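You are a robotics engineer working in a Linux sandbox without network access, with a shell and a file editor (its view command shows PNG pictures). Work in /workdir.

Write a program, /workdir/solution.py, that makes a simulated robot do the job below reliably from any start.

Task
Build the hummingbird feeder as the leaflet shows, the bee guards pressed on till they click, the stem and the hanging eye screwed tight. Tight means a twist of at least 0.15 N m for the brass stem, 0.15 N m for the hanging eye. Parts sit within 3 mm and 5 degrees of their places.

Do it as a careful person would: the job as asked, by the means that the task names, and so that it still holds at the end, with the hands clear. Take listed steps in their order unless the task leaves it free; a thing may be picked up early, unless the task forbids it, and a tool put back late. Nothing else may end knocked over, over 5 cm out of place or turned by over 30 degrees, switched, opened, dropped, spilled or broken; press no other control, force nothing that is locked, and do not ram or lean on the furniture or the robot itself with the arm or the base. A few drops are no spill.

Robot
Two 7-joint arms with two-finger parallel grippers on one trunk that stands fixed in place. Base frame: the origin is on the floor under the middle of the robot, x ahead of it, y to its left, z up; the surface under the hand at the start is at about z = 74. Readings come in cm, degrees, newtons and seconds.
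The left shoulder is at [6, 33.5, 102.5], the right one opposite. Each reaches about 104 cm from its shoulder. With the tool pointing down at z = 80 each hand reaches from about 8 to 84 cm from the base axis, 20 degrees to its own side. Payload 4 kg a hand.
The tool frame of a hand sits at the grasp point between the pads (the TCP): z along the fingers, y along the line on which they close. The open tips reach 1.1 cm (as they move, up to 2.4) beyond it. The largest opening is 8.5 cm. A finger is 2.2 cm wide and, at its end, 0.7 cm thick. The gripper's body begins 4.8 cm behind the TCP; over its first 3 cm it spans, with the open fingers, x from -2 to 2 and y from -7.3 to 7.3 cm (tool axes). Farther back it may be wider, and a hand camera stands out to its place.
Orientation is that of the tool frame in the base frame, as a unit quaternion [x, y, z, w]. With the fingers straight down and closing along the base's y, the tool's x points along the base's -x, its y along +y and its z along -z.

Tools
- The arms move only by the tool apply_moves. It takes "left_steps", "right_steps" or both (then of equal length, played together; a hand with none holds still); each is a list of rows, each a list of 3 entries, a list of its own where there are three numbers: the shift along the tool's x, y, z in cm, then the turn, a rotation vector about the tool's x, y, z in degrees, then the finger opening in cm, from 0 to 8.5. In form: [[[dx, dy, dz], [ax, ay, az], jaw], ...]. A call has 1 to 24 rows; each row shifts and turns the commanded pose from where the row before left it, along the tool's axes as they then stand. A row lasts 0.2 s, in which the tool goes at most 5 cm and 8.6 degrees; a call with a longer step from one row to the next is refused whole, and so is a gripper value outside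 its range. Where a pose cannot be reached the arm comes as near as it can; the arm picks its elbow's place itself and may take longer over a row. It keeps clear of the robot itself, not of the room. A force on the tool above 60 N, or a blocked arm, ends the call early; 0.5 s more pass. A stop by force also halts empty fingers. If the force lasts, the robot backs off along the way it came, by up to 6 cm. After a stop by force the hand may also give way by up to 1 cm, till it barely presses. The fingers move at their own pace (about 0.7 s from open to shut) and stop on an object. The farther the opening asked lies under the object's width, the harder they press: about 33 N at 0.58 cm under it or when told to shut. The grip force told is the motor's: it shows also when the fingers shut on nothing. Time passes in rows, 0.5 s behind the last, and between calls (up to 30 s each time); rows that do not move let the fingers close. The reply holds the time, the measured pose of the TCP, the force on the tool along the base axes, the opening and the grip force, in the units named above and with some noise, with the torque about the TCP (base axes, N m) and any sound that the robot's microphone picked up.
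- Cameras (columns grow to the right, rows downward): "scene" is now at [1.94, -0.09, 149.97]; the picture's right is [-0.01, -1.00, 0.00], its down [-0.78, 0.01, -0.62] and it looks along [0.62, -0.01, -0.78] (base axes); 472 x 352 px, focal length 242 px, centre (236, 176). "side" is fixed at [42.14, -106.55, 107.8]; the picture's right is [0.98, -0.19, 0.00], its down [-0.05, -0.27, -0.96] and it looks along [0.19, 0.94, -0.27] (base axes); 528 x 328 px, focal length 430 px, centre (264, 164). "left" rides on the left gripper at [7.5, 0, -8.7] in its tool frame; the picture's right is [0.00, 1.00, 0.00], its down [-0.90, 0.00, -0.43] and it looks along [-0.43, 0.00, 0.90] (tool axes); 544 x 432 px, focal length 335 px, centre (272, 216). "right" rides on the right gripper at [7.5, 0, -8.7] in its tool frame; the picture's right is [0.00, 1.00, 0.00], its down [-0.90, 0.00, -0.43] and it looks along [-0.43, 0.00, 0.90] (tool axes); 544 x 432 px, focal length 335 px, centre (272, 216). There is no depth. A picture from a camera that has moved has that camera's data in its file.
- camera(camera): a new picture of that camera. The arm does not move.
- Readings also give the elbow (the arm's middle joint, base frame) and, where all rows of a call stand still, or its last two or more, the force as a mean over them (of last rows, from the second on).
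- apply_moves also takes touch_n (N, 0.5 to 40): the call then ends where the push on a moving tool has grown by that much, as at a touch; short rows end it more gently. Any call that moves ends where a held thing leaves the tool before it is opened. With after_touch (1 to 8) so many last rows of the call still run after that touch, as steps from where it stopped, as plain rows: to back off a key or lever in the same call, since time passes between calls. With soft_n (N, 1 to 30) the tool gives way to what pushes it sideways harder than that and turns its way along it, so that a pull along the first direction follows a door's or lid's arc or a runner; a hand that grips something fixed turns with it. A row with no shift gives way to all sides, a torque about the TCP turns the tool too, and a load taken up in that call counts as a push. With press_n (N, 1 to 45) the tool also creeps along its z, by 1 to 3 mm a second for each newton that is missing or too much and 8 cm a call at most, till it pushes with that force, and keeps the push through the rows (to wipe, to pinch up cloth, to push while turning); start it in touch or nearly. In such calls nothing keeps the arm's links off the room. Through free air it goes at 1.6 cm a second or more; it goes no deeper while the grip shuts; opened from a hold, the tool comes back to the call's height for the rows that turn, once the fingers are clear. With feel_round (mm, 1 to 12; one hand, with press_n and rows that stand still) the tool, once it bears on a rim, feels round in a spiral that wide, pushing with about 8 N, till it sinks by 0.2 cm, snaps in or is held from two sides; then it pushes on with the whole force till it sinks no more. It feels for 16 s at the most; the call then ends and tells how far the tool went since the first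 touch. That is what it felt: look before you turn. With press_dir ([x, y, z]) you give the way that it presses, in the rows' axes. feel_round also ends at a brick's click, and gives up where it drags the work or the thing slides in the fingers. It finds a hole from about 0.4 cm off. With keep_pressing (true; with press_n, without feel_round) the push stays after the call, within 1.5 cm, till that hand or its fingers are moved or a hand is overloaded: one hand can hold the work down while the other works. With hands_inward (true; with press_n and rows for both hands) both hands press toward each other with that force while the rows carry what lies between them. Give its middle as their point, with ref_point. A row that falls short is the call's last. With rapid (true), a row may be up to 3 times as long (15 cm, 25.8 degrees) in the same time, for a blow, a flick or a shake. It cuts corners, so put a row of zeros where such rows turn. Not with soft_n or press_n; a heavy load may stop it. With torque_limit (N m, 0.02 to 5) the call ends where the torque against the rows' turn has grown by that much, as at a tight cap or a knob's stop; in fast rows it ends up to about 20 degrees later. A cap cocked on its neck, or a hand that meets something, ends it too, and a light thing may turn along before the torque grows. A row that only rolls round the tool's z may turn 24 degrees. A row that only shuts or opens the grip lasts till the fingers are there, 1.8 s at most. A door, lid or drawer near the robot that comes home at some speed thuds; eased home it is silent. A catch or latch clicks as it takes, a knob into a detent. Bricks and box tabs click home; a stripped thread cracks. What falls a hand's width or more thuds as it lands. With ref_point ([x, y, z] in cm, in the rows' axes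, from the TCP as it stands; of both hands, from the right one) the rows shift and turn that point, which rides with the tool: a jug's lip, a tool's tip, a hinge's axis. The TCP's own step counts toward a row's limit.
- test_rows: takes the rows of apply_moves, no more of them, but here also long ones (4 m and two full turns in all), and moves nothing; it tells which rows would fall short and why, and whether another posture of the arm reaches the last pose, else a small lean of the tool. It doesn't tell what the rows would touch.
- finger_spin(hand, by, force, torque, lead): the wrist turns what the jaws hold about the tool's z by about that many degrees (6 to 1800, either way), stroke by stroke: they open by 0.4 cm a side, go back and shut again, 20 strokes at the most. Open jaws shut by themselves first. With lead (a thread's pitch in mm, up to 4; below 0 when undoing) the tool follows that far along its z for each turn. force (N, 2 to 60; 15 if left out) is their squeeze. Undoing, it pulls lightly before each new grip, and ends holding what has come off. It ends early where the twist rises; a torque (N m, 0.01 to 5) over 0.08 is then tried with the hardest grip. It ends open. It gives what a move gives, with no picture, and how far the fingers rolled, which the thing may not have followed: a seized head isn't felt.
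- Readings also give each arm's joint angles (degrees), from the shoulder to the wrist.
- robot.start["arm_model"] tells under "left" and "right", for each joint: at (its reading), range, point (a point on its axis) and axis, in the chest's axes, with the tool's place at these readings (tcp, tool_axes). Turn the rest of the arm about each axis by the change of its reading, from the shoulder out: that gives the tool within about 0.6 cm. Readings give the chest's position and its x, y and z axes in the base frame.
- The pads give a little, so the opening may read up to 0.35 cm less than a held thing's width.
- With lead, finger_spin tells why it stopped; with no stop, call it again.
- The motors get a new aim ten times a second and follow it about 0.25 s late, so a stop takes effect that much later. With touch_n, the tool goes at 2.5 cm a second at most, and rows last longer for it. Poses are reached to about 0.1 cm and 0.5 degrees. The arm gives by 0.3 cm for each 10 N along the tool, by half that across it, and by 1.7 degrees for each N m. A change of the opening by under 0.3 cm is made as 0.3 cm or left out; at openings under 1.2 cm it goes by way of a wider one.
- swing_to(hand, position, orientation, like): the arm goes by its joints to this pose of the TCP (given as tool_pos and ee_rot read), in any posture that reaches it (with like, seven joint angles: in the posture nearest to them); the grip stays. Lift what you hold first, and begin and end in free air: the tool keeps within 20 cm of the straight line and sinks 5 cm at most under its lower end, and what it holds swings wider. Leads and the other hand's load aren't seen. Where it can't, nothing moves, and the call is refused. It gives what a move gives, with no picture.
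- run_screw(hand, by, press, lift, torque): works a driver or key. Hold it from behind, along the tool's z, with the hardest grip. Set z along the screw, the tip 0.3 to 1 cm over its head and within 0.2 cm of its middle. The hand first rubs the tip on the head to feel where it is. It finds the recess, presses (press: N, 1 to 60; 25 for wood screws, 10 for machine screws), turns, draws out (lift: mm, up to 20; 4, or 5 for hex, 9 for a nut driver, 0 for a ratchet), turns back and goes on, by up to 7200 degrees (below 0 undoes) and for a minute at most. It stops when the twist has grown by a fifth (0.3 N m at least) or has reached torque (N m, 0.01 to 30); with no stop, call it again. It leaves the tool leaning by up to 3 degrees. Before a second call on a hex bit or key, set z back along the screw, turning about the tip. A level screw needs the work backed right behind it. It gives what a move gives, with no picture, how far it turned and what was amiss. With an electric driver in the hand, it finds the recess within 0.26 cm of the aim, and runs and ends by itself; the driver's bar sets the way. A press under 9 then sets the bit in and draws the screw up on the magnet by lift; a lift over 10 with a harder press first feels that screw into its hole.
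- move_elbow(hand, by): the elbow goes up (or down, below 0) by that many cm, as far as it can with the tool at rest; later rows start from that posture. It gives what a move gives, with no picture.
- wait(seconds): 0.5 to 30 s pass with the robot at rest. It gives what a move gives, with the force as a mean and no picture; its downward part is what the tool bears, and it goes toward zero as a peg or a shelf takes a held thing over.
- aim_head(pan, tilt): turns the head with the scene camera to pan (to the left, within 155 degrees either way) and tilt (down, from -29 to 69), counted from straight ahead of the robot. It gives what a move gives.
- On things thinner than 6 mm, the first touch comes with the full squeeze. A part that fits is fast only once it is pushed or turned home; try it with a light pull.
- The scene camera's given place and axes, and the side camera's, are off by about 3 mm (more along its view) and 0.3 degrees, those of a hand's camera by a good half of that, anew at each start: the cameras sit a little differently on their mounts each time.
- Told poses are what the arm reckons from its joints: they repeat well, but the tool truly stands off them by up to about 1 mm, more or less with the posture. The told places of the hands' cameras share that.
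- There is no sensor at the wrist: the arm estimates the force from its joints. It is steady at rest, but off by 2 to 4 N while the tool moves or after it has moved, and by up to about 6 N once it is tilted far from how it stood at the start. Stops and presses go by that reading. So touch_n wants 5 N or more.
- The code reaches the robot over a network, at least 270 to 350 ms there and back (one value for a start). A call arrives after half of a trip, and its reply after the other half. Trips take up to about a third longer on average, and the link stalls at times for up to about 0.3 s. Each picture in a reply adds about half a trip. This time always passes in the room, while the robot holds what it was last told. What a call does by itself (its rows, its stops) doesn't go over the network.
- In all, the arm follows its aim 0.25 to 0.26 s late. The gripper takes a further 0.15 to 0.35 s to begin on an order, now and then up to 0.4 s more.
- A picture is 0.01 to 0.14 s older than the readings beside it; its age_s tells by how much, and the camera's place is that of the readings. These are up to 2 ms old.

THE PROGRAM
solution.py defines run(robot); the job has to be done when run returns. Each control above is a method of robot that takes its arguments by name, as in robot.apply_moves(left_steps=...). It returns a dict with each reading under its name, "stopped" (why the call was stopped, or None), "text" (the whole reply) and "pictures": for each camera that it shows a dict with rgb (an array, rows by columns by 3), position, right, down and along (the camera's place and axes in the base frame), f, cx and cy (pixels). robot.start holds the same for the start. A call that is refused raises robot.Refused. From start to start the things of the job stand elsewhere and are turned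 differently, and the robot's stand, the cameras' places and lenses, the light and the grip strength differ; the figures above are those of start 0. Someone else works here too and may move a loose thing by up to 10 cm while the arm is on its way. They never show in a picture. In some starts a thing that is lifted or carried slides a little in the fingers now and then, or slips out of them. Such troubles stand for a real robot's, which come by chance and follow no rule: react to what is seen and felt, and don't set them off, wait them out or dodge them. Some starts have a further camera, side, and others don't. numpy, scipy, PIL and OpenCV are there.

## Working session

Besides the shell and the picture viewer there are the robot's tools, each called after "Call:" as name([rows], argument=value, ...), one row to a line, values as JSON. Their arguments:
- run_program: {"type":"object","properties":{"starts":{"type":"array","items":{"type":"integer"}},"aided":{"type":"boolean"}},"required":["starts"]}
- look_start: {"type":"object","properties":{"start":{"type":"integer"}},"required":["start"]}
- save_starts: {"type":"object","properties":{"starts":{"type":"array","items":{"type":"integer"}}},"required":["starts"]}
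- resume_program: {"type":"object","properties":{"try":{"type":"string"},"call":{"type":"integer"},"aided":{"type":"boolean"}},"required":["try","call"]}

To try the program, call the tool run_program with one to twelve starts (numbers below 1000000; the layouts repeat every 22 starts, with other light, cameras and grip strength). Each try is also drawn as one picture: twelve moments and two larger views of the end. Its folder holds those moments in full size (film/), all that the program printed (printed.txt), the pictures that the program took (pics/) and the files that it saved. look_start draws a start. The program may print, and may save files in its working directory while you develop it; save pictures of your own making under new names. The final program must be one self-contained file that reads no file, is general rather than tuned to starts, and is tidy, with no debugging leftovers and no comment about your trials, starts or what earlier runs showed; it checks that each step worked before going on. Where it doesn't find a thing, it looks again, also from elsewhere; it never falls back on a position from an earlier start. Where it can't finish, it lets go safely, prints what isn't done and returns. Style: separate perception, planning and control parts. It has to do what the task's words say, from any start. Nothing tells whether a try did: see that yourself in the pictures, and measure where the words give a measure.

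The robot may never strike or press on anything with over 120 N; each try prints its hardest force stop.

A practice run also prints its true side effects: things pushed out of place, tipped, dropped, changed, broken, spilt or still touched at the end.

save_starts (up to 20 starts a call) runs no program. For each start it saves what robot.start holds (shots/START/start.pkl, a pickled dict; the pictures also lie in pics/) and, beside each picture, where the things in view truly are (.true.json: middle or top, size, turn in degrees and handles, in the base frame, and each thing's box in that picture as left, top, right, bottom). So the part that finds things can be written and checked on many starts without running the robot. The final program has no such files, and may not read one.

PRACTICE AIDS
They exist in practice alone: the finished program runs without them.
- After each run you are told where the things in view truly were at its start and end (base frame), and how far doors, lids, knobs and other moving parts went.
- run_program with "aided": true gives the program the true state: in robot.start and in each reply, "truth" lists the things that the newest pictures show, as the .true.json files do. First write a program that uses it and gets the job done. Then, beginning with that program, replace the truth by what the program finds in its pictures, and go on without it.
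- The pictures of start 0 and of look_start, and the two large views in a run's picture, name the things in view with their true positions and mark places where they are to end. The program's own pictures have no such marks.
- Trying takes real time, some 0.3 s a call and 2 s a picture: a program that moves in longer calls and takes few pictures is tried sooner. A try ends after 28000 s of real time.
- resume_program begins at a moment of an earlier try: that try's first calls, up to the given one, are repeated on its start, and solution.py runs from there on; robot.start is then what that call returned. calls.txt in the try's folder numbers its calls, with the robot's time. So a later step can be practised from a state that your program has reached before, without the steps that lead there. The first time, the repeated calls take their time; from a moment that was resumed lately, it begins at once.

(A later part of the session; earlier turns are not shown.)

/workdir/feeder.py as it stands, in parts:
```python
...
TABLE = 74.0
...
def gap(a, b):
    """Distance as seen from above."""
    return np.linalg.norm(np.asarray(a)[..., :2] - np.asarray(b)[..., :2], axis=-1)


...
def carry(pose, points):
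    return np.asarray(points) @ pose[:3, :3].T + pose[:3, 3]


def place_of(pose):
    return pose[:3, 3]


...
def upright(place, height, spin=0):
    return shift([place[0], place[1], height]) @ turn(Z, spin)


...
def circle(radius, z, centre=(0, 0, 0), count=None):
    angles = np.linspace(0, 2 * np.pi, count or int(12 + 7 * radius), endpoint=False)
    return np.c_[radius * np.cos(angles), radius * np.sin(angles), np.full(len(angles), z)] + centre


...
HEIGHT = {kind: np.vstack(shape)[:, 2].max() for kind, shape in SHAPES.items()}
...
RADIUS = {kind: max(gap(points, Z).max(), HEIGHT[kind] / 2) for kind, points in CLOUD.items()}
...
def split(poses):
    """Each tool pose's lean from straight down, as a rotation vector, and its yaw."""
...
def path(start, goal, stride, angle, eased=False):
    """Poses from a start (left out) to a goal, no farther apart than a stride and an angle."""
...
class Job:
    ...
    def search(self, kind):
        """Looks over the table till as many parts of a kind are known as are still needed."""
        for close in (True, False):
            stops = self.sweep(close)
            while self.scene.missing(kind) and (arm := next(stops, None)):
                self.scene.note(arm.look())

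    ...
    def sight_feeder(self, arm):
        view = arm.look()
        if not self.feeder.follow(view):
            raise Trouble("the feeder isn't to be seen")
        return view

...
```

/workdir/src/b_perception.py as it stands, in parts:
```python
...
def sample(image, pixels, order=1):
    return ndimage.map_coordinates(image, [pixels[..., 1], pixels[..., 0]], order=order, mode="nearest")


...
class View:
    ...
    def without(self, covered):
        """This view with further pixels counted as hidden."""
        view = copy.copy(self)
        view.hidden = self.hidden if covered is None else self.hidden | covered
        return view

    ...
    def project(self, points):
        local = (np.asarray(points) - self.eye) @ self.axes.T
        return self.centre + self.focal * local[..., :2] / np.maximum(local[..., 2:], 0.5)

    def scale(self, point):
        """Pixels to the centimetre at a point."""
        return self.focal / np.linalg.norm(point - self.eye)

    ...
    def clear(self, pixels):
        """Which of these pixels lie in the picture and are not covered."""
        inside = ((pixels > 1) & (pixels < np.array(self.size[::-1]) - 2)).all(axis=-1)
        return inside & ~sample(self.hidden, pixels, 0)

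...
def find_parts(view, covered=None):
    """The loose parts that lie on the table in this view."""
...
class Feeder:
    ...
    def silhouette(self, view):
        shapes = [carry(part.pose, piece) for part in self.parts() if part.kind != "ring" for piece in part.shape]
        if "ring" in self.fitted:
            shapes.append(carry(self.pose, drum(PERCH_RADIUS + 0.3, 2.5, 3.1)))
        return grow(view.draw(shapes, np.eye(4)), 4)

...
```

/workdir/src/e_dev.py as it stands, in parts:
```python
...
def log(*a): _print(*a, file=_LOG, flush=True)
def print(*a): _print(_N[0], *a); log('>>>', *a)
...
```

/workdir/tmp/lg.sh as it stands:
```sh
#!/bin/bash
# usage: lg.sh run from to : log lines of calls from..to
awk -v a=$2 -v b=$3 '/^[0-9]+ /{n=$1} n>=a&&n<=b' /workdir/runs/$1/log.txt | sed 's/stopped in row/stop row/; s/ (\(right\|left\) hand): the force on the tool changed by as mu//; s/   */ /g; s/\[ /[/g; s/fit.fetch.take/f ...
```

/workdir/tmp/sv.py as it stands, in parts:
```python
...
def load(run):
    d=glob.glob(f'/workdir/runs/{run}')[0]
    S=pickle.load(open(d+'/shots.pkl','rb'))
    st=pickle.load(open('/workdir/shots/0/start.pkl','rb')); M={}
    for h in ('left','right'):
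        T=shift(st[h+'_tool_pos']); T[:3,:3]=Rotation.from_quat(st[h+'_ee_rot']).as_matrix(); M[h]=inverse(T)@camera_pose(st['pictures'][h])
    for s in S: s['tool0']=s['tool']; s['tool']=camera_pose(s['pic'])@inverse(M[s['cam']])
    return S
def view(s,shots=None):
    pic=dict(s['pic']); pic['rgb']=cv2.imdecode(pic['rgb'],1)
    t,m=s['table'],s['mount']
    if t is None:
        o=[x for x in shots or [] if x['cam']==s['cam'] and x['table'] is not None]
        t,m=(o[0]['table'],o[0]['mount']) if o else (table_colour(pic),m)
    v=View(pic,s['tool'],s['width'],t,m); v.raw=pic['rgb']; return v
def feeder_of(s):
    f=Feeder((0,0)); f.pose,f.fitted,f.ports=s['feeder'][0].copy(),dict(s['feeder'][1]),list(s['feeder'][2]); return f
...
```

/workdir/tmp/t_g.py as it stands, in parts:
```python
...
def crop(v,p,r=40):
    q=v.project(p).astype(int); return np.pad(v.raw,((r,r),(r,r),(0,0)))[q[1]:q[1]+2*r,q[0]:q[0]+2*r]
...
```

```bash
cd /workdir; python3 - <<'E'
import re,glob
for f in sorted(glob.glob('runs/02[67]_*/log.txt')):
    L=open(f).read().split('\n'); seq=[]; prev=None; out=[]
    for i,l in enumerate(L):
        if 'screw_down.sight_feeder.look' in l:
            m=next(re.search(r'spin (\S+) true .* yaw (\S+)',x) for x in L[i+1:i+4] if 'follow' in x)
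            if not m: continue
            s,y=float(m[1]),float(m[2])
            if prev: seq.append(f"{(s-prev[0]+36)%72-36:.0f}/{-((prev[1]-y+20)%360-20):.0f}")
            prev=(s,y)
        elif 'hold_down' in l or '>>> Tr' in l:
            if seq: out.append(' '.join(seq[:12]))
            seq=[]; prev=None
    print(f[5:16],' || '.join(out[:1]+out[-1:]))
E
```

```text
026_start0/ -3/-4 -3/-3 -3/-3 -3/-2 -2/-3 -2/-1 -3/-4 -9/-154 -29/-179 -29/-178 || 0/-1 -1/-0 0/-1 -1/-0 0/-0 0/-1 -1/-1 -11/-157 -29/-178 -30/-178
026_start1/ -4/-3 -2/-3 -3/-3 -1/-1 0/-0 -1/-1 -1/-1 0/-145 -29/-178 -29/-179 || 0/-1 0/-0 -2/-1 0/-1 0/-0 0/-0 -1/-1 -8/-154 -29/-178 -30/-178
026_start2/ -1/-1 -1/-1 -1/-1 0/-0 0/-0 0/-0 -1/-1 -14/-161 -8/-153 -28/-175 -10/-155 -27/-174 || -3/-4 -4/-4 -3/-2 -2/-3 -5/-4 -5/-5 -4/-4 14/-132 -32/-179 -32/-177
026_start3/ 0/-0 -1/-1 1/-0 1/1 -1/-1 0/1 -1/-2 -19/-164 -29/-178 || 0/-0 -1/-1 1/-0 1/1 -1/-1 0/1 -1/-2 -19/-164 -29/-178
026_start4/ -3/-3 -2/-2 -2/-2 0/-0 0/-0 -1/-1 0/-0 3/-142 -29/-177 -29/-179 || -3/-3 -2/-2 -2/-2 0/-0 0/-0 -1/-1 0/-0 3/-142 -29/-177 -29/-179
026_start5/ -3/-2 -2/-3 -1/-0 -1/-1 0/-0 0/-0 0/-1 3/-143 -29/-177 -29/-178 || 0/-1 -2/-2 -2/-1 -1/-1 -1/-1 -1/-1 -2/-2 -1/-148 -30/-177 -31/-178
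026_start6/ -2/-3 -3/-3 -2/-2 -3/-3 -3/-3 -2/-2 0/-0 -8/-153 -25/-171 -16/-161 || 0/-0 0/-0 0/-0 -1/-1 -1/-0 0/-1 0/-0 -7/-152 -29/-178 -30/-177
026_start7/ -4/-4 0/-1 -2/-1 -1/-1 0/-0 0/-0 0/-0 -14/-160 -29/-176 || 0/-0 0/-0 0/-0 0/-0 0/-0 0/-0 0/-0 -9/-155 -31/-177 -30/-178
027_start13 -3/-3 -3/-3 -3/-2 -1/-2 -1/-1 0/-0 0/-0 9/-136 -28/-175 -10/-155 -29/-177 -28/-175 || 0/-0 -1/-2 -2/-1 -1/-2 -1/-1 -2/-1 -1/-2 -4/-150 -31/-178 -30/-178
027_start14 -3/-3 -4/-4 -2/-2 -3/-2 -2/-3 -1/-1 -1/-1 30/-114 -25/-172 || 0/-1 0/-0 -1/-0 0/-1 0/-0 -1/-1 0/-0 -6/-151 -33/-178 -31/-179
027_start15 -3/-3 -2/-2 -1/-1 -2/-1 0/-1 -2/-1 -1/-1 -13/-160 -28/-174 -17/-164 || 0/-0 0/-0 0/-0 0/-0 -1/-0 0/-0 0/-0 -10/-157 -30/-178 -31/-178
027_start16 
027_start17 -4/-4 -3/-3 -3/-2 -1/-2 -2/-2 -1/-1 0/-0 -3/-149 -29/-178 -30/-179 || -4/-4 -3/-3 -3/-2 -1/-2 -2/-2 -1/-1 0/-0 -3/-149 -29/-178 -30/-179
027_start18 
027_start19 -1/-1 -2/-2 -1/-0 0/-0 0/-1 -1/-1 -1/-0 -16/-163 -29/-178 || -1/-1 -2/-2 -1/-0 0/-0 0/-1 -1/-1 -1/-0 -16/-163 -29/-178
027_start20 -4/-3 -3/-4 -2/-2 -4/-4 -3/-3 -2/-2 -1/-1 -3/-148 -29/-178 -29/-179 || -4/-3 -3/-4 -2/-2 -4/-4 -3/-3 -2/-2 -1/-1 -3/-148 -29/-178 -29/-179
```

```bash
cd /workdir; G='find_stray\|plan_g\|plan_push\|pinch.grip\|>>>\|DROP\|sight (\|measure_held\|insert\|shows\|port_place\|aim off'; tmp/lg.sh 027_start14 750 800 170 | grep "$G" | grep -v "shows.*False true" | sed 's/install.put_on.//; s/ q \[.*//' | head -40; echo; tmp/lg.sh 027_start13 470 512 170 | grep "$G\|confirm" | sed 's/install.put_on.//; s/ q \[.*//' | tail -32
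```

```text
 plan_grasp (0.1) guard right fit 0.9 [65.32 -29.17 76.84] y-90 l0
 sight (0.0) guard [65.31 -29.28 74.78] t0 q0.99 true [65.2, -28.9, 74.8] yaw -54.0 err [0.11 -0.38]
 plan_grasp (0.1) guard right fit 0.2 [65.31 -29.28 76.84] y-90 l0
757 fetch.take.pinch.grip._play 2207s r 2 [65.25 -29.25 76.88] y-90 l0.1 w 1.56 F [1 1 -2] M -0.14
 measure_held (0.0) shift [0.12 -0.01 0. ] guard [65.37 -29.29 74.78] t0 q1.00 true [65.2, -28.9, 74.8] yaw -54.0 err [0.17 -0.39]
 measure_held (0.0) shift [-0. 0. 0.] guard [44.83 6.63 82.12] t0 q1.00 true [44.6, 6.9, 82.1] yaw -39.0 err [0.23 -0.27]
 port_place (0.0) [44.23 8.17 79.8 ] off [-0.03 0.02 0. ]
 aim off
761 insert.move._play 2214s r 2 [44.4 8.16 83.34] y-74 l0.2 w 1.56 F [2 -4 -1] M -0.05
762 insert.settle.move._play 2215s r 1 [44.56 8.09 83.37] y-74 l0.5 w 1.56 F [3 -2 -1] M -0.11
763 insert.feel._play 2218s r 10 [44.58 8.1 82.63] y-74 l0.6 w 1.56 F [3 -2 0] M -0.01
764 insert.feel_round._play 2236s r 2 [44.67 8.03 82.58] y-75 l0.1 w 1.59 F [4 0 8] M -0.15
765 insert.move._play 2237s r 1 [44.33 7.95 82.8 ] y-74 l0.4 w 1.59 F [2 0 0] M -0.1
766 insert.settle.move._play 2238s r 1 [44.3 7.93 82.99] y-74 l0.6 w 1.59 F [2 0 -2] M -0.15
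767 insert.settle.move._play 2239s r 1 [44.41 8.04 83.18] y-74 l0.6 w 1.59 F [1 1 -2] M -0.18
768 insert.settle.move._play 2240s r 1 [44.53 8.01 83.27] y-74 l0.6 w 1.59 F [0 1 -1] M -0.18
769 insert.feel._play 2243s r 10 [44.52 7.99 82.56] y-74 l0.7 w 1.59 F [-1 -1 1] M -0.22
770 insert.feel_round._play 2260s r 2 [44.58 7.94 82.51] y-74 l0.1 w 1.59 F [4 -1 6] M -0.06
771 insert.move._play 2261s r 1 [44.36 7.78 82.8 ] y-74 l0.1 w 1.59 F [0 -1 -2] M -0.05
>>> Trouble: the bee guard doesn't go on.
 plan_grasp (0.1) guard right fit 1.5 [54.95 -7.3 76.84] y-45 l0
 sight (0.0) guard [55.02 -7.09 74.78] t0 q0.97 true [54.8, -6.9, 74.8] yaw -57.0 err [0.22 -0.19]
 plan_grasp (0.1) guard right fit 0.3 [55.02 -7.09 76.84] y-45 l0
787 fetch.take.pinch.grip._play 2301s r 2 [54.94 -7.08 76.83] y-45 l0.3 w 1.56 F [2 -1 -1] M -0.05
 measure_held (0.0) shift [0.08 0.01 0. ] guard [55.06 -7.12 74.78] t0 q1.00 true [54.8, -6.9, 74.8] yaw -57.0 err [0.26 -0.22]
 measure_held (0.0) shift [-0. 0.01 0. ] guard [43.91 7.07 82.1 ] t0 q1.00 true [43.7, 7.3, 82.1] yaw -83.0 err [0.21 -0.23]
 port_place (0.0) [43.6 8.27 79.8 ] off [-0.03 0.06 -0. ]
791 insert.move._play 2307s r 2 [43.47 8.34 83.18] y-71 l0.1 w 1.56 F [2 -2 0] M -0.08
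792 insert.settle.move._play 2308s r 1 [43.49 8.33 83.21] y-71 l0.1 w 1.56 F [2 -2 0] M -0.07
793 insert.settle.move._play 2309s r 1 [43.68 8.25 83.34] y-70 l0.1 w 1.56 F [0 -1 -1] M -0.18
794 insert.feel._play 2312s r 10 [43.62 8.23 81.97] y-70 l0.1 w 1.56 F [0 -1 3] M -0.1
 shows (0.0) guard True true [43.5, 8.4, 80.0] yaw -83.0 err [0.18 -0.11]
 plan_grasp (0.1) guard right fit 4.5 [83.09 -25.19 77.05] y-150 l15

 measure_held (0.0) shift [0. -0. 0.] guard [48.32 -9.56 82.15] t0 q1.00 true [48.4, -9.6, 82.2] yaw -132.0 err [-0.08 0.04]
 port_place (0.0) [47.93 -8.13 79.8 ] off [0.2 -0.08 0. ]
472 insert.move._play 1091s r 2 [47.93 -8.12 83.27] y-71 l0.5 w 1.6 F [2 2 0] M -0.2
473 insert.feel._play 1094s r 10 [48.03 -8.16 82. ] y-71 l0.4 w 1.6 F [2 2 4] M -0.12
476 confirm.look shot 124
 shows (0.0) guard True true [48.0, -8.1, 80.0] yaw -132.0 err [-0.18 0.06]
 plan_grasp (0.1) guard right fit 3.6 [78.23 -46.05 76.97] y-150 l8
 sight (0.0) guard [78.37 -45.96 74.78] t0 q1.01 true [78.4, -46.2, 74.8] yaw -4.0 err [-0.03 0.24]
 plan_grasp (0.1) guard right fit 1.8 [78.24 -46.03 76.97] y-150 l8
484 fetch.take.pinch.grip._play 1118s r 2 [78.24 -46.13 76.89] y-150 l7.8 w 1.6 F [0 2 3] M -0.08
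 measure_held (0.0) shift [-0.14 0.12 0. ] guard [78.28 -45.91 74.78] t0 q1.00 true [78.3, -46.1, 74.8] yaw -3.0 err [-0.02 0.19]
 measure_held (0.0) shift [-0.18 -0.02 0. ] guard [54.56 -0.33 82.12] t0 q1.00 true [55.7, -0.4, 87.5] yaw 157.0 tilt 10 err [-1.14 0.07]
 port_place (0.0) [53.43 -0.09 79.8 ] off [0.02 0.02 0. ]
 aim off
488 insert.move._play 1126s r 2 [53.4 -0.45 83.26] y-8 l7.6 w 1.24 F [0 4 1] M 0.06
489 insert.feel._play 1128s r 10 [53.48 -0.39 82.14] y-8 l7.6 w 1.24 F [0 3 9] M 0.11
492 confirm.look shot 128
 shows (0.0) guard False true [53.8, -5.8, 79.8] yaw 44.0 err [-0.4 5.95]
493 confirm.look_over.travel.move._play 1139s r 24 [51.26 -2.22 93.93] y-152 l3.6 w 8.52 F [1 4 -1] M -0.07
494 confirm.look_over.travel.move._play 1143s r 18 [49.43 -3.62 95.9 ] y90 l0.1 w 8.52 F [2 1 0] M 0.04
495 confirm.look_over.look shot 129
 shows (0.0) guard False true [53.8, -5.8, 79.8] yaw 44.0 err [-0.25 5.97]
496 confirm.look_over.travel.move._play 1149s r 24 [49.49 -2.54 95.91] y-104 l0.2 w 8.52 F [0 1 0] M -0.13
497 confirm.look_over.travel.move._play 1151s r 4 [49.45 -2.5 95.9 ] y-90 l0.3 w 8.52 F [0 2 0] M -0.01
498 confirm.look_over.look shot 130
 shows (0.0) guard False true [53.8, -5.8, 79.8] yaw 44.0 err [-0.47 6.07]
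>>> Trouble: the bee guard isn't seen on its place.
```

```bash
cd /workdir; tmp/lg.sh 027_start13 703 712 260 | sed 's/install.put_on.//; s/ q \[[^]]*\]//'; tmp/lg.sh 027_start15 426 433 260 | sed 's/install.put_on.//; s/ q \[[^]]*\]//';  tmp/lg.sh 027_start13 484 491 260 | sed 's/install.put_on.//; s/ q \[[^]]*\]//'; grep -h "insert.feel" runs/026_*/log.txt runs/027_*/log.txt | grep " w 0.4" | sed 's/install.put_on.//; s/ q \[[^]]*\]//' | cut -c1-130; python3 tmp/sv.py 027_start13 126 127 128
```

```text
703 _line_up.line_up.travel.move._play 1630s l 24 [44.81 3.86 93.65] y107 l0.3 w 0.48 F [-2 0 -1] M -0.04 
704 _line_up.line_up.travel.move._play 1632s l 8 [43.63 -1.31 94.58] y149 l0.1 w 0.44 F [0 1 -1] M -0.13 
705 _line_up.line_up.look shot 185
 measure_held (0.0) shift [0.03 -0.02 0. ] eye [43.67 -1.27 92.8 ] t0 q1.00 true [43.6, -1.3, 92.5] yaw 149.0 err [0.07 0.03]
 follow (0.0) True [45.07 -1.91] spin -105.0 true [45.0, -2.0, 77.2] yaw -103.0 err [0.07 0.09]
706 insert.move._play 1634s l 2 [45.14 -1.99 93.65] y149 l0.0 w 0.44 F [0 1 0] M 0.05 
707 insert.feel._play 1636s l 11 [45.13 -2.03 93.33] y149 l0.2 w 0.44 F [1 1 -2] M -0.18 stop row 9ch
708 insert.feel_round._play 1654s l 2 [45.18 -1.96 92.77] y148 l0.4 w 0.44 F [-2 1 7] M -0.12 the left tool went since the first touch: [0.07, -0.02, -0.02]
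709 stroke._play 1660s l 24 [45.21 -1.99 92.35] y-31 l0.7 w 4.49 F [3 -1 0] M 0.01 
710 stroke._play 1666s l 21 [45.24 -1.93 92.4 ] y149 l0.3 w 4.49 F [1 0 -2] M -0.03 
711 install.screw_down.sight_feeder.look shot 186
 centre_on_brass (0.0) no
 follow (0.0) True [45.32 -2.01] spin -104.0 true [45.2, -2.0, 77.2] yaw -102.0 err [0.12 -0.01]
712 install.screw_down.stroke._play 1673s l 24 [45.26 -1.95 92.17] y-31 l0.1 w 0.48 F [-3 3 10] M -0.11 
426 _line_up.line_up.travel.move._play 1041s l 22 [45.61 -1.07 94.66] y149 l0.4 w 0.43 F [-1 -1 -1] M 0.02 
427 _line_up.line_up.look shot 110
 measure_held (0.0) shift [-0.03 0.02 0. ] eye [45.61 -1. 92.79] t0 q1.00 true [45.7, -1.0, 92.8] yaw 149.0 err [-0.09 0. ]
 follow (0.0) True [47.01 -1.71] spin -105.0 true [47.0, -1.6, 77.2] yaw 3.0 err [0.01 -0.11]
428 insert.move._play 1042s l 2 [47. -1.82 93.76] y149 l0.4 w 0.43 F [-2 -1 1] M -0.01 
429 insert.feel._play 1045s l 11 [46.99 -1.73 93.06] y149 l0.4 w 0.43 F [-3 -1 2] M 0.01 stop row 10c
430 insert.feel_round._play 1063s l 2 [46.98 -1.61 92.6 ] y149 l0.1 w 0.43 F [-3 -3 8] M 0.05 the left tool went since the first touch: [-0.04, 0.11, -0.45]
431 stroke._play 1069s l 24 [47.11 -1.37 92.12] y-31 l0.5 w 4.46 F [-1 -1 0] M -0.07 
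432 stroke._play 1074s l 21 [47.08 -1.35 92.13] y149 l0.4 w 4.46 F [-2 -2 -1] M -0.03 
433 install.screw_down.sight_feeder.look shot 111
 centre_on_brass (0.0) no
 follow (0.0) True [47.04 -1.64] spin -105.0 true [47.1, -1.6, 77.2] yaw 3.0 err [-0.06 -0.04]
484 fetch.take.pinch.grip._play 1118s r 2 [78.24 -46.13 76.89] y-150 l7.8 w 1.6 F [0 2 3] M -0.08 
485 fetch.take.pinch.look shot 126
 measure_held (0.0) shift [-0.14 0.12 0. ] guard [78.28 -45.91 74.78] t0 q1.00 true [78.3, -46.1, 74.8] yaw -3.0 err [-0.02 0.19]
 plan_seating (0.0) [53.32 0. 81.85] y-8 l8 port 2
 plan_seating (0.0) [53.32 0. 81.85] y-8 l8 port 2
486 _line_up.line_up.travel.move._play 1124s r 23 [54.82 -0.33 84.21] y-8 l8.0 w 1.24 F [1 0 -1] M -0.26 
487 _line_up.line_up.look shot 127
 measure_held (0.0) shift [-0.18 -0.02 0. ] guard [54.56 -0.33 82.12] t0 q1.00 true [55.7, -0.4, 87.5] yaw 157.0 tilt 10 err [-1.14 0.07]
 follow (0.0) True [49.39 -3.26] spin -106.0 true [49.4, -3.2, 77.2] yaw -105.0 err [-0.01 -0.06]
 port_place (0.0) [53.43 -0.09 79.8 ] off [0.02 0.02 0. ]
 aim off
488 insert.move._play 1126s r 2 [53.4 -0.45 83.26] y-8 l7.6 w 1.24 F [0 4 1] M 0.06 
489 insert.feel._play 1128s r 10 [53.48 -0.39 82.14] y-8 l7.6 w 1.24 F [0 3 9] M 0.11 
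490 let_go.grip._play 1130s r 2 [53.48 -0.41 82.14] y-8 l7.7 w 3.16 F [2 5 2] M -0.02 
491 rise.move._play 1132s r 5 [53.49 -0.32 88.68] y-8 l7.6 w 3.16 F [2 2 0] M -0.1 
436 fit.insert.feel 964s l 11 [58.05 -2.95 92.54] y176 l0.2 w 0.49 F [-2  0  8] M 0.07 
426 fit.insert.feel 972s l 11 [53.96 -2.02 92.95] y157 l0.1 w 0.48 F [-2  1  0] M 0.04 stopped in row 10 (left hand): the force on
429 fit.insert.feel 977s l 11 [54.14 -2.1  93.12] y157 l0.1 w 0.48 F [ 0  1 -1] M 0.06 stopped in row 10 (left hand): the force on
432 fit.insert.feel 982s l 11 [53.73 -2.02 92.49] y157 l0.1 w 0.48 F [-1  3  6] M 0.14 
498 fit.insert.feel 1168s l 11 [57.87 -3.51 92.53] y178 l0.1 w 0.47 F [ 0  1 10] M 0.23 
414 fit.insert.feel 946s l 11 [49.83  4.93 92.6 ] y157 l0.4 w 0.48 F [-4  2  8] M -0.05 
420 fit.insert.feel 968s l 11 [43.32  7.01 92.49] y-74 l0.1 w 0.48 F [-2  0 11] M -0.11 
514 fit.insert.feel 1193s l 11 [44.96  5.02 92.63] y-56 l0.3 w 0.43 F [-1  1  9] M 0.22 
707 insert.feel._play 1636s l 11 [45.13 -2.03 93.33] y149 l0.2 w 0.44 F [ 1  1 -2] M -0.18 stopped in row 9 (left hand): the force
708 insert.feel_round._play 1654s l 2 [45.18 -1.96 92.77] y148 l0.4 w 0.44 F [-2  1  7] M -0.12 the left tool went since the first
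1107 insert.feel._play 2960s l 11 [44.72 13.21 92.88] y170 l0.4 w 0.45 F [-1  0  2] M 0.08 stopped in row 11 (left hand): the forc
429 insert.feel._play 1045s l 11 [46.99 -1.73 93.06] y149 l0.4 w 0.43 F [-3 -1  2] M 0.01 stopped in row 10 (left hand): the force
430 insert.feel_round._play 1063s l 2 [46.98 -1.61 92.6 ] y149 l0.1 w 0.43 F [-3 -3  8] M 0.05 the left tool went since the first 
```

View /workdir/tmp/m.png

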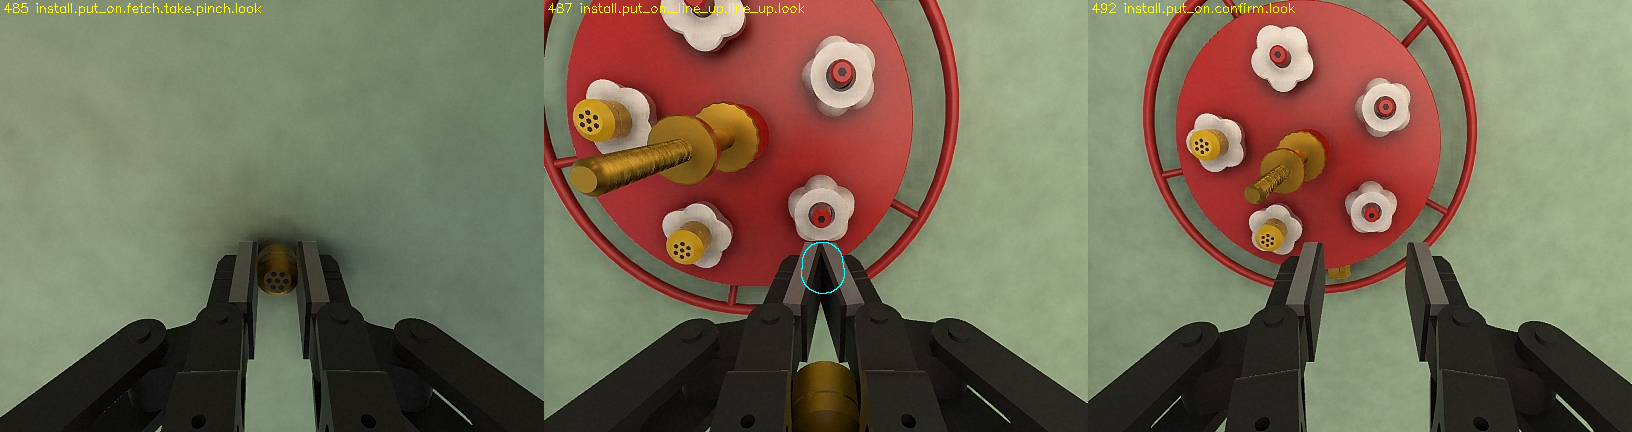

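```bash
cd /workdir; G='find_stray\|plan_g\|plan_push\|plan_put\|pinch.grip\|pinch.feel\|>>>\|DROP\|sight (\|measure_held\|put_down.feel'; for a in "027_start14 64 125" "027_start17 48 85" "027_start19 50 125" "027_start20 39 260"; do echo "== $a"; tmp/lg.sh $a 170 | grep "$G" | sed 's/install.put_on.//; s/install.//; s/ q \[.*//'; done
```

```text
== 027_start14 64 125
 DROPPED cover from [52.88 7.38 82.11] feeder [41.01 2.95 74. ]
>>> Trouble: TEST drop of the cover.
 find_stray (0.5) cover [56.4 3.75 76.96] t11 q0.59 true [56.4, 4.0, 77.1] yaw 124.0 tilt 13 err [-0. -0.25] bottom 74.00
 plan_grasp (0.7) cover left rescue 1.8 [56.45 3.75 78.01] y45 l0
82 retrieve.rescue.pinch.feel._play 188s l 11 [56.52 3.73 78.94] y45 l0.3 w 4.23 F [1 2 4] M 0.08
>>> Trouble: the fingers met something over the cover.
 plan_grasp (0.1) cover left fit 1.0 [55.67 4.45 77.51] y75 l0
 sight (0.1) cover [55.65 4.39 75.45] t0 q0.47 true [56.0, 4.5, 77.1] yaw 124.0 tilt 12 err [-0.35 -0.11]
 plan_grasp (0.1) cover left fit 0.4 [55.65 4.39 77.51] y75 l0
92 fetch.take.pinch.feel._play 207s l 6 [55.9 4.35 79.08] y75 l0.2 w 4.29 F [0 0 3] M 0.09
>>> Trouble: the fingers met something over the cover.
 plan_grasp (0.1) cover left fit 1.0 [55.65 4.39 77.51] y105 l0
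 sight (0.1) cover [55.1 4.61 75.45] t0 q0.51 true [55.5, 4.8, 77.1] yaw 124.0 tilt 12 err [-0.4 -0.19]
 plan_grasp (0.1) cover left fit 0.5 [55.1 4.61 77.51] y105 l0
102 fetch.take.pinch.feel._play 225s l 6 [55.17 4.58 77.8 ] y105 l0.3 w 4.29 F [0 0 8] M 0.09
103 fetch.take.pinch.grip._play 228s l 2 [55.27 4.48 77.99] y105 l0.4 w 2.49 F [2 1 8] M 0.02
 measure_held (0.0) shift [-0.06 0.18 -0. ] cover [55.16 4.82 75.45] t0 q1.00 true [55.3, 4.5, 76.0] yaw 123.0 tilt 5 err [-0.14 0.32]
>>> Trouble: the cover slipped out of the fingers.
 plan_grasp (0.1) cover left fit 1.0 [55. 4.6 77.51] y105 l0
 sight (0.2) cover [55. 4.5 75.45] t0 q0.51 true [55.4, 4.7, 77.0] yaw 128.0 tilt 12 err [-0.4 -0.2]
 plan_grasp (0.1) cover left fit 0.4 [55. 4.5 77.51] y105 l0
115 fetch.take.pinch.feel._play 250s l 6 [55.03 4.46 77.77] y105 l0.3 w 4.29 F [0 1 8] M 0.11
116 fetch.take.pinch.grip._play 252s l 2 [55.26 4.36 77.95] y105 l0.4 w 2.4 F [0 0 10] M 0.02
 measure_held (0.0) shift [-0.09 0.28 0. ] cover [55.12 4.84 75.45] t0 q1.00 true [55.3, 4.5, 76.1] yaw 128.0 tilt 4 err [-0.18 0.34]
 measure_held (0.0) shift [0.01 0. 0. ] cover [49.76 3.19 83.16] t0 q1.00 true [49.8, 2.8, 83.8] yaw 113.0 tilt 4 err [-0.04 0.39]
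== 027_start17 48 85
 DROPPED ring from [45.37 0.53 87.55] feeder [45.06 -0.12 74. ]
>>> Trouble: TEST drop of the ring.
 find_stray (0.7) ring [47.11 2.93 77.48] t15 q0.83 true [47.1, 2.9, 77.5] yaw 133.0 tilt 15 err [0.01 0.03] bottom 74.71
 plan_grasp (0.1) ring left rescue 1.2 [43.75 12.46 77.71] y20 l0
65 retrieve.rescue.pinch.feel._play 140s l 13 [43.73 12.45 77.71] y20 l0.1 w 2.0 F [0 1 1] M 0.14
66 retrieve.rescue.pinch.grip._play 142s l 2 [43.74 12.45 77.71] y20 l0.1 w 0.84 F [0 1 0] M 0.14
 measure_held (0.0) shift [0.97 1.4 0. ] ring [47.97 4.16 77.51] t0 q1.00 true [47.6, 3.3, 77.6] yaw 136.0 tilt 17 err [0.37 0.86]
 plan_put_down (0.1) [46.8 33.4 76.83] y55 l15
69 retrieve.rescue.put_down.feel._play 150s l 12 [46.76 33.31 76.68] y54 l14.3 w 0.84 F [-2 1 3] M 0.05
 plan_grasp (0.0) ring left fit 1.3 [48.55 36.72 77.31] y40 l0
 sight (0.1) ring [55.15 26.87 74.8 ] t0 q0.68 true [55.1, 26.9, 74.8] yaw 169.0 err [0.05 -0.03]
 plan_grasp (0.0) ring left fit 0.8 [49.97 35.6 77. ] y31 l0
75 fetch.take.pinch.feel._play 161s l 5 [49.95 35.65 76.97] y31 l0.2 w 1.96 F [-2 0 -1] M -0.02
76 fetch.take.pinch.grip._play 162s l 2 [49.94 35.65 76.96] y31 l0.2 w 0.8 F [-2 0 -1] M -0.01
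 measure_held (0.0) shift [0.41 0.35 0. ] ring [55.52 27.27 74.8 ] t0 q1.00 true [55.5, 27.3, 74.8] yaw 171.0 err [0.02 -0.03]
 measure_held (0.0) shift [-0.02 0.01 0. ] ring [44.94 -0.18 82.54] t0 q1.00 true [44.9, -0.2, 82.6] yaw 137.0 err [0.04 0.02]
>>> Trouble: the feeder isn't where it was.
 plan_put_down (0.1) [49.72 37.57 76.97] y29 l0
81 recover.free_hand.put_down.feel._play 176s l 12 [49.68 37.56 76.9 ] y28 l0.0 w 0.72 F [-1 2 4] M 0.06
== 027_start19 50 125
 plan_grasp (0.0) ring left fit 1.4 [67.13 45.37 77. ] y103 l0
 sight (0.2) ring [57.2 43.13 74.8 ] t0 q0.64 true [57.2, 43.1, 74.8] yaw -179.0 err [-0. 0.03]
 plan_grasp (0.0) ring left fit 0.5 [67.08 45.46 77. ] y103 l0
57 fetch.take.pinch.feel._play 121s l 5 [67.12 45.42 77.02] y103 l0.1 w 2.01 F [-1 1 0] M 0.07
58 fetch.take.pinch.grip._play 123s l 2 [67.11 45.43 77.03] y103 l0.1 w 0.0 F [-1 1 0] M 0.09
59 fetch.take.pinch.grip._play 125s l 2 [67.11 45.43 77.03] y103 l0.1 w 2.01 F [-1 1 0] M 0.08
>>> Trouble: the fingers missed the perch ring.
 plan_grasp (0.0) ring left fit 1.6 [73.51 47.04 77. ] y91 l0
 sight (0.1) ring [63.35 46.91 74.8 ] t0 q0.65 true [63.4, 46.9, 74.8] yaw -179.0 err [-0.05 0.01]
 plan_grasp (0.0) ring left fit 0.5 [73.5 47.14 77. ] y91 l0
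69 fetch.take.pinch.feel._play 146s l 5 [73.49 47.11 77.08] y91 l0.1 w 2.04 F [0 0 1] M 0.1
70 fetch.take.pinch.grip._play 148s l 2 [73.49 47.09 77.06] y91 l0.1 w 0.85 F [0 0 0] M 0.13
 measure_held (0.0) shift [0.11 0.05 0. ] ring [63.45 46.96 74.8 ] t0 q1.00 true [63.5, 47.0, 74.8] yaw -180.0 err [-0.05 -0.04]
 DROPPED ring from [45.56 10.77 83.76] feeder [43.24 5.96 74. ]
>>> Trouble: TEST drop of the ring.
 find_stray (0.6) ring [49.2 16.65 76.72] t14 q0.68 true [49.2, 16.6, 76.7] yaw -169.0 tilt 14 err [0. 0.05] bottom 74.00
 plan_grasp (0.1) ring left rescue 1.5 [44.67 25.68 77. ] y27 l0
90 retrieve.rescue.pinch.feel._play 196s l 13 [44.68 25.7 77.06] y27 l0.1 w 1.97 F [-1 2 0] M 0.1
91 retrieve.rescue.pinch.grip._play 198s l 2 [44.66 25.71 77.1 ] y27 l0.2 w 0.0 F [-1 2 0] M 0.09
92 retrieve.rescue.pinch.grip._play 200s l 2 [44.66 25.73 77.13] y27 l0.2 w 2.01 F [-1 2 0] M 0.1
>>> Trouble: the fingers missed the perch ring.
 find_stray (0.6) ring [48.64 16.12 76.79] t15 q0.71 true [48.6, 16.1, 76.8] yaw -174.0 tilt 15 err [0.04 0.02] bottom 74.00
 plan_grasp (0.2) ring left rescue 1.4 [54.64 8.16 79.59] y36 l0
109 retrieve.rescue.pinch.feel._play 244s l 14 [54.62 8.19 79.62] y36 l0.1 w 2.01 F [1 1 0] M 0.04
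110 retrieve.rescue.pinch.grip._play 245s l 2 [54.63 8.18 79.64] y36 l0.0 w 0.61 F [1 1 -1] M 0.03
 measure_held (0.0) None
 plan_put_down (0.1) [58.73 42.76 79.62] y76 l0
113 retrieve.rescue.put_down.feel._play 254s l 12 [58.71 42.77 79.43] y76 l0.4 w 0.61 F [2 0 2] M 0.02
 plan_grasp (0.0) ring left fit 0.9 [59.03 44.81 78.93] y88 l0
 sight (0.1) ring [49.4 45.27 74.8 ] t0 q0.70 true [49.4, 45.3, 74.8] yaw -136.0 err [0. -0.03]
 plan_grasp (0.0) ring left fit 0.8 [59.16 42.48 77. ] y74 l0
119 fetch.take.pinch.feel._play 266s l 5 [59.07 42.51 77.03] y74 l0.2 w 2.01 F [1 0 0] M 0.07
120 fetch.take.pinch.grip._play 268s l 2 [59.07 42.51 77.03] y74 l0.2 w 0.65 F [1 1 0] M 0.06
 measure_held (0.0) shift [0.37 0.58 0. ] ring [49.68 45.88 74.8 ] t0 q1.00 true [49.7, 45.9, 74.8] yaw -140.0 err [-0.02 -0.02]
 measure_held (0.0) shift [-0. -0. 0.] ring [42.98 6.05 82.59] t0 q1.00 true [43.0, 6.0, 82.6] yaw -81.0 err [-0.02 0.05]
== 027_start20 39 260
 DROPPED ring from [48.19 1.86 83.39] feeder [45.97 -6.04 74. ]
>>> Trouble: TEST drop of the ring.
 find_stray (0.7) None
>>> Trouble: no perch ring is to be seen.
 find_stray (0.6) None
>>> Trouble: no perch ring is to be seen.
 find_stray (0.9) ring [49.08 8.15 76.57] t13 q0.56 true [49.2, 8.1, 76.6] yaw 175.0 tilt 13 err [-0.12 0.05] bottom 74.00
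 plan_grasp (0.1) ring left rescue 1.6 [55.74 0.71 79.29] y41 l0
235 retrieve.rescue.pinch.feel._play 480s l 13 [55.71 0.67 79.08] y41 l0.3 w 2.0 F [1 -3 0] M 0.24
236 retrieve.rescue.pinch.grip._play 482s l 2 [55.73 0.69 79.1 ] y41 l0.3 w 0.84 F [1 -3 0] M 0.23
 measure_held (0.1) None
 plan_put_down (0.1) [69.69 7.59 79.12] y41 l0
239 retrieve.rescue.put_down.feel._play 490s l 12 [69.73 7.54 78.82] y41 l0.3 w 0.8 F [-1 -3 0] M 0.31
 plan_grasp (0.0) ring left fit 1.0 [67.96 6.34 79.34] y29 l0
 sight (0.3) ring [62.92 14.44 74.8 ] t0 q0.71 true [62.8, 14.4, 74.8] yaw -179.0 err [0.12 0.04]
 plan_grasp (0.0) ring left fit 0.6 [68.1 5.71 77. ] y31 l0
245 fetch.take.pinch.feel._play 500s l 5 [68.07 5.73 76.94] y31 l0.2 w 1.96 F [-1 -2 2] M 0.22
246 fetch.take.pinch.grip._play 502s l 2 [68.08 5.73 76.96] y31 l0.3 w 0.64 F [-1 -2 2] M 0.16
 measure_held (0.1) shift [0.56 0.19 0. ] ring [63.47 14.65 74.8 ] t0 q1.00 true [63.4, 14.5, 74.9] yaw 177.0 err [0.07 0.15]
 measure_held (0.1) shift [-0.01 -0.01 0. ] ring [45.76 -5.95 82.49] t0 q1.00 true [45.8, -6.0, 82.6] yaw -121.0 err [-0.04 0.05]
 plan_grasp (0.1) cover right fit 2.6 [73.42 -22.05 77.51] y-90 l0
 sight (0.3) cover [73.5 -22.07 75.45] t0 q0.89 true [73.6, -22.0, 75.4] yaw -84.0 err [-0.1 -0.07]
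 plan_grasp (0.1) cover right fit 0.7 [73.5 -22.07 77.51] y-90 l0
260 fetch.take.pinch.feel._play 534s r 6 [73.61 -22.05 77.5 ] y-90 l0.0 w 4.2 F [-1 1 1] M 0.1
```

```bash
cd /workdir; cat > tmp/mkset.py <<'E'
"""collect crops of small parts lying on the table with their truth"""
import sys; sys.path[:0]=['/workdir/tmp']
from sv import *
K={'flower':'flower','bee guard':'guard','ant moat':'moat'}
out=[]
for run in sys.argv[2:]:
    S=load(run)
    for i,s in enumerate(S):
        t=s['tag']
        if not(t.startswith('first_look') or t.endswith('sight.look') or 'search' in t or 'recover' in t or 'push' in t or 'look_round' in t): continue
        v=view(s,S)
        if s['feeder']: v=v.without(feeder_of(s).silhouette(v))
        for T in s['truth'] or []:
            k=K.get(T['name']); c=np.array(T['centre'])
            if not k or not 74<c[2]<(76.6 if k=='moat' else 75.7): continue
            if T['tilt']<5 and (i+int(c[0]))%(1 if t.endswith('sight.look') and gap(c,place_of(s['tool']))<8 else 5): continue
            p=v.project(c); r=v.scale(c)*(RADIUS[k]*1.7+0.8)
            if not v.clear(v.project(c+circle(RADIUS[k]+0.3,0))).all(): continue
            near,_=v.crop(p-r-8,p+r+8); near.rgb=near.rgb.copy(); near.hidden=near.hidden.copy(); near.masks={a:b.copy() for a,b in near.masks.items()}; near.raw=None
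            out.append(dict(run=run,i=i,kind=k,c=c,yaw=T['yaw'],tilt=T['tilt'],view=near))
pickle.dump(out,open(sys.argv[1],'wb')); print(len(out))
E
(python3 tmp/mkset.py tmp/set_a.pkl 027_start1{3,4,5} 026_start{0,1,2,3} & python3 tmp/mkset.py tmp/set_b.pkl 027_start1{6,7,8,9} 027_start20 026_start{4,5,6,7}; wait)
cat > tmp/t_f.py <<'E'
import sys; sys.path[:0]=['/workdir/tmp']
from sv import *
import collections
D=sum((pickle.load(open(f,'rb')) for f in glob.glob('/workdir/tmp/set_*.pkl')),[])
if __name__=='__main__':
    print(collections.Counter((d['kind'],int(round(d['tilt']/15)*15),d['view'].scale(d['c'])>13) for d in D))
    R=collections.defaultdict(list)
    for d in D:
        if d['kind']=='guard' or 10<d['tilt']<170: continue
        v=d['view']; ps=[p for p in find_parts(v) if p.kind==d['kind'] and gap(p.middle,d['c'])<1]
        if not ps: R[d['kind'],'none'].append(0); continue
        p=ps[0]; top=upright(p.middle,TABLE+HEIGHT[p.kind])
        sh=lambda r,z=0: np.median(sample(v.rgb[...,0],v.project(carry(top,circle(r,z)))))
        R[d['kind'],d['tilt']>90,v.scale(d['c'])>13].append(sh(1.05)/sh(1.42) if p.kind=='flower' else max(sh(r,-.15) for r in(2.2,2.3,2.4))/sh(1.5,-.15))
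    for k,a in R.items(): print(k,len(a),np.percentile(a,[0,2,50,98,100]).round(2))
E
python3 tmp/t_f.py
```

```text
259
367
Counter({('guard', 0, np.False_): 187, ('flower', 0, np.False_): 136, ('guard', 0, np.True_): 105, ('flower', 0, np.True_): 85, ('guard', 90, np.True_): 39, ('moat', 0, np.False_): 24, ('guard', 90, np.False_): 19, ('moat', 0, np.True_): 14, ('guard', 180, np.True_): 4, ('guard', 165, np.False_): 4, ('flower', 180, np.True_): 2, ('flower', 180, np.False_): 2, ('guard', 135, np.False_): 2, ('guard', 135, np.True_): 2, ('guard', 165, np.True_): 1})
('moat', False, np.False_) 17 [1.75 1.84 2.35 2.72 2.72]
('flower', False, np.False_) 119 [1.01 1.01 1.07 1.12 1.12]
('flower', False, np.True_) 85 [1.   1.02 1.05 1.11 1.12]
('flower', True, np.True_) 2 [1.51 1.51 1.52 1.52 1.52]
('flower', True, np.False_) 2 [1.36 1.37 1.43 1.49 1.49]
('moat', False, np.True_) 13 [2.52 2.52 2.76 3.42 3.47]
('flower', 'none') 17 [0. 0. 0. 0. 0.]
('moat', 'none') 8 [0. 0. 0. 0. 0.]
```

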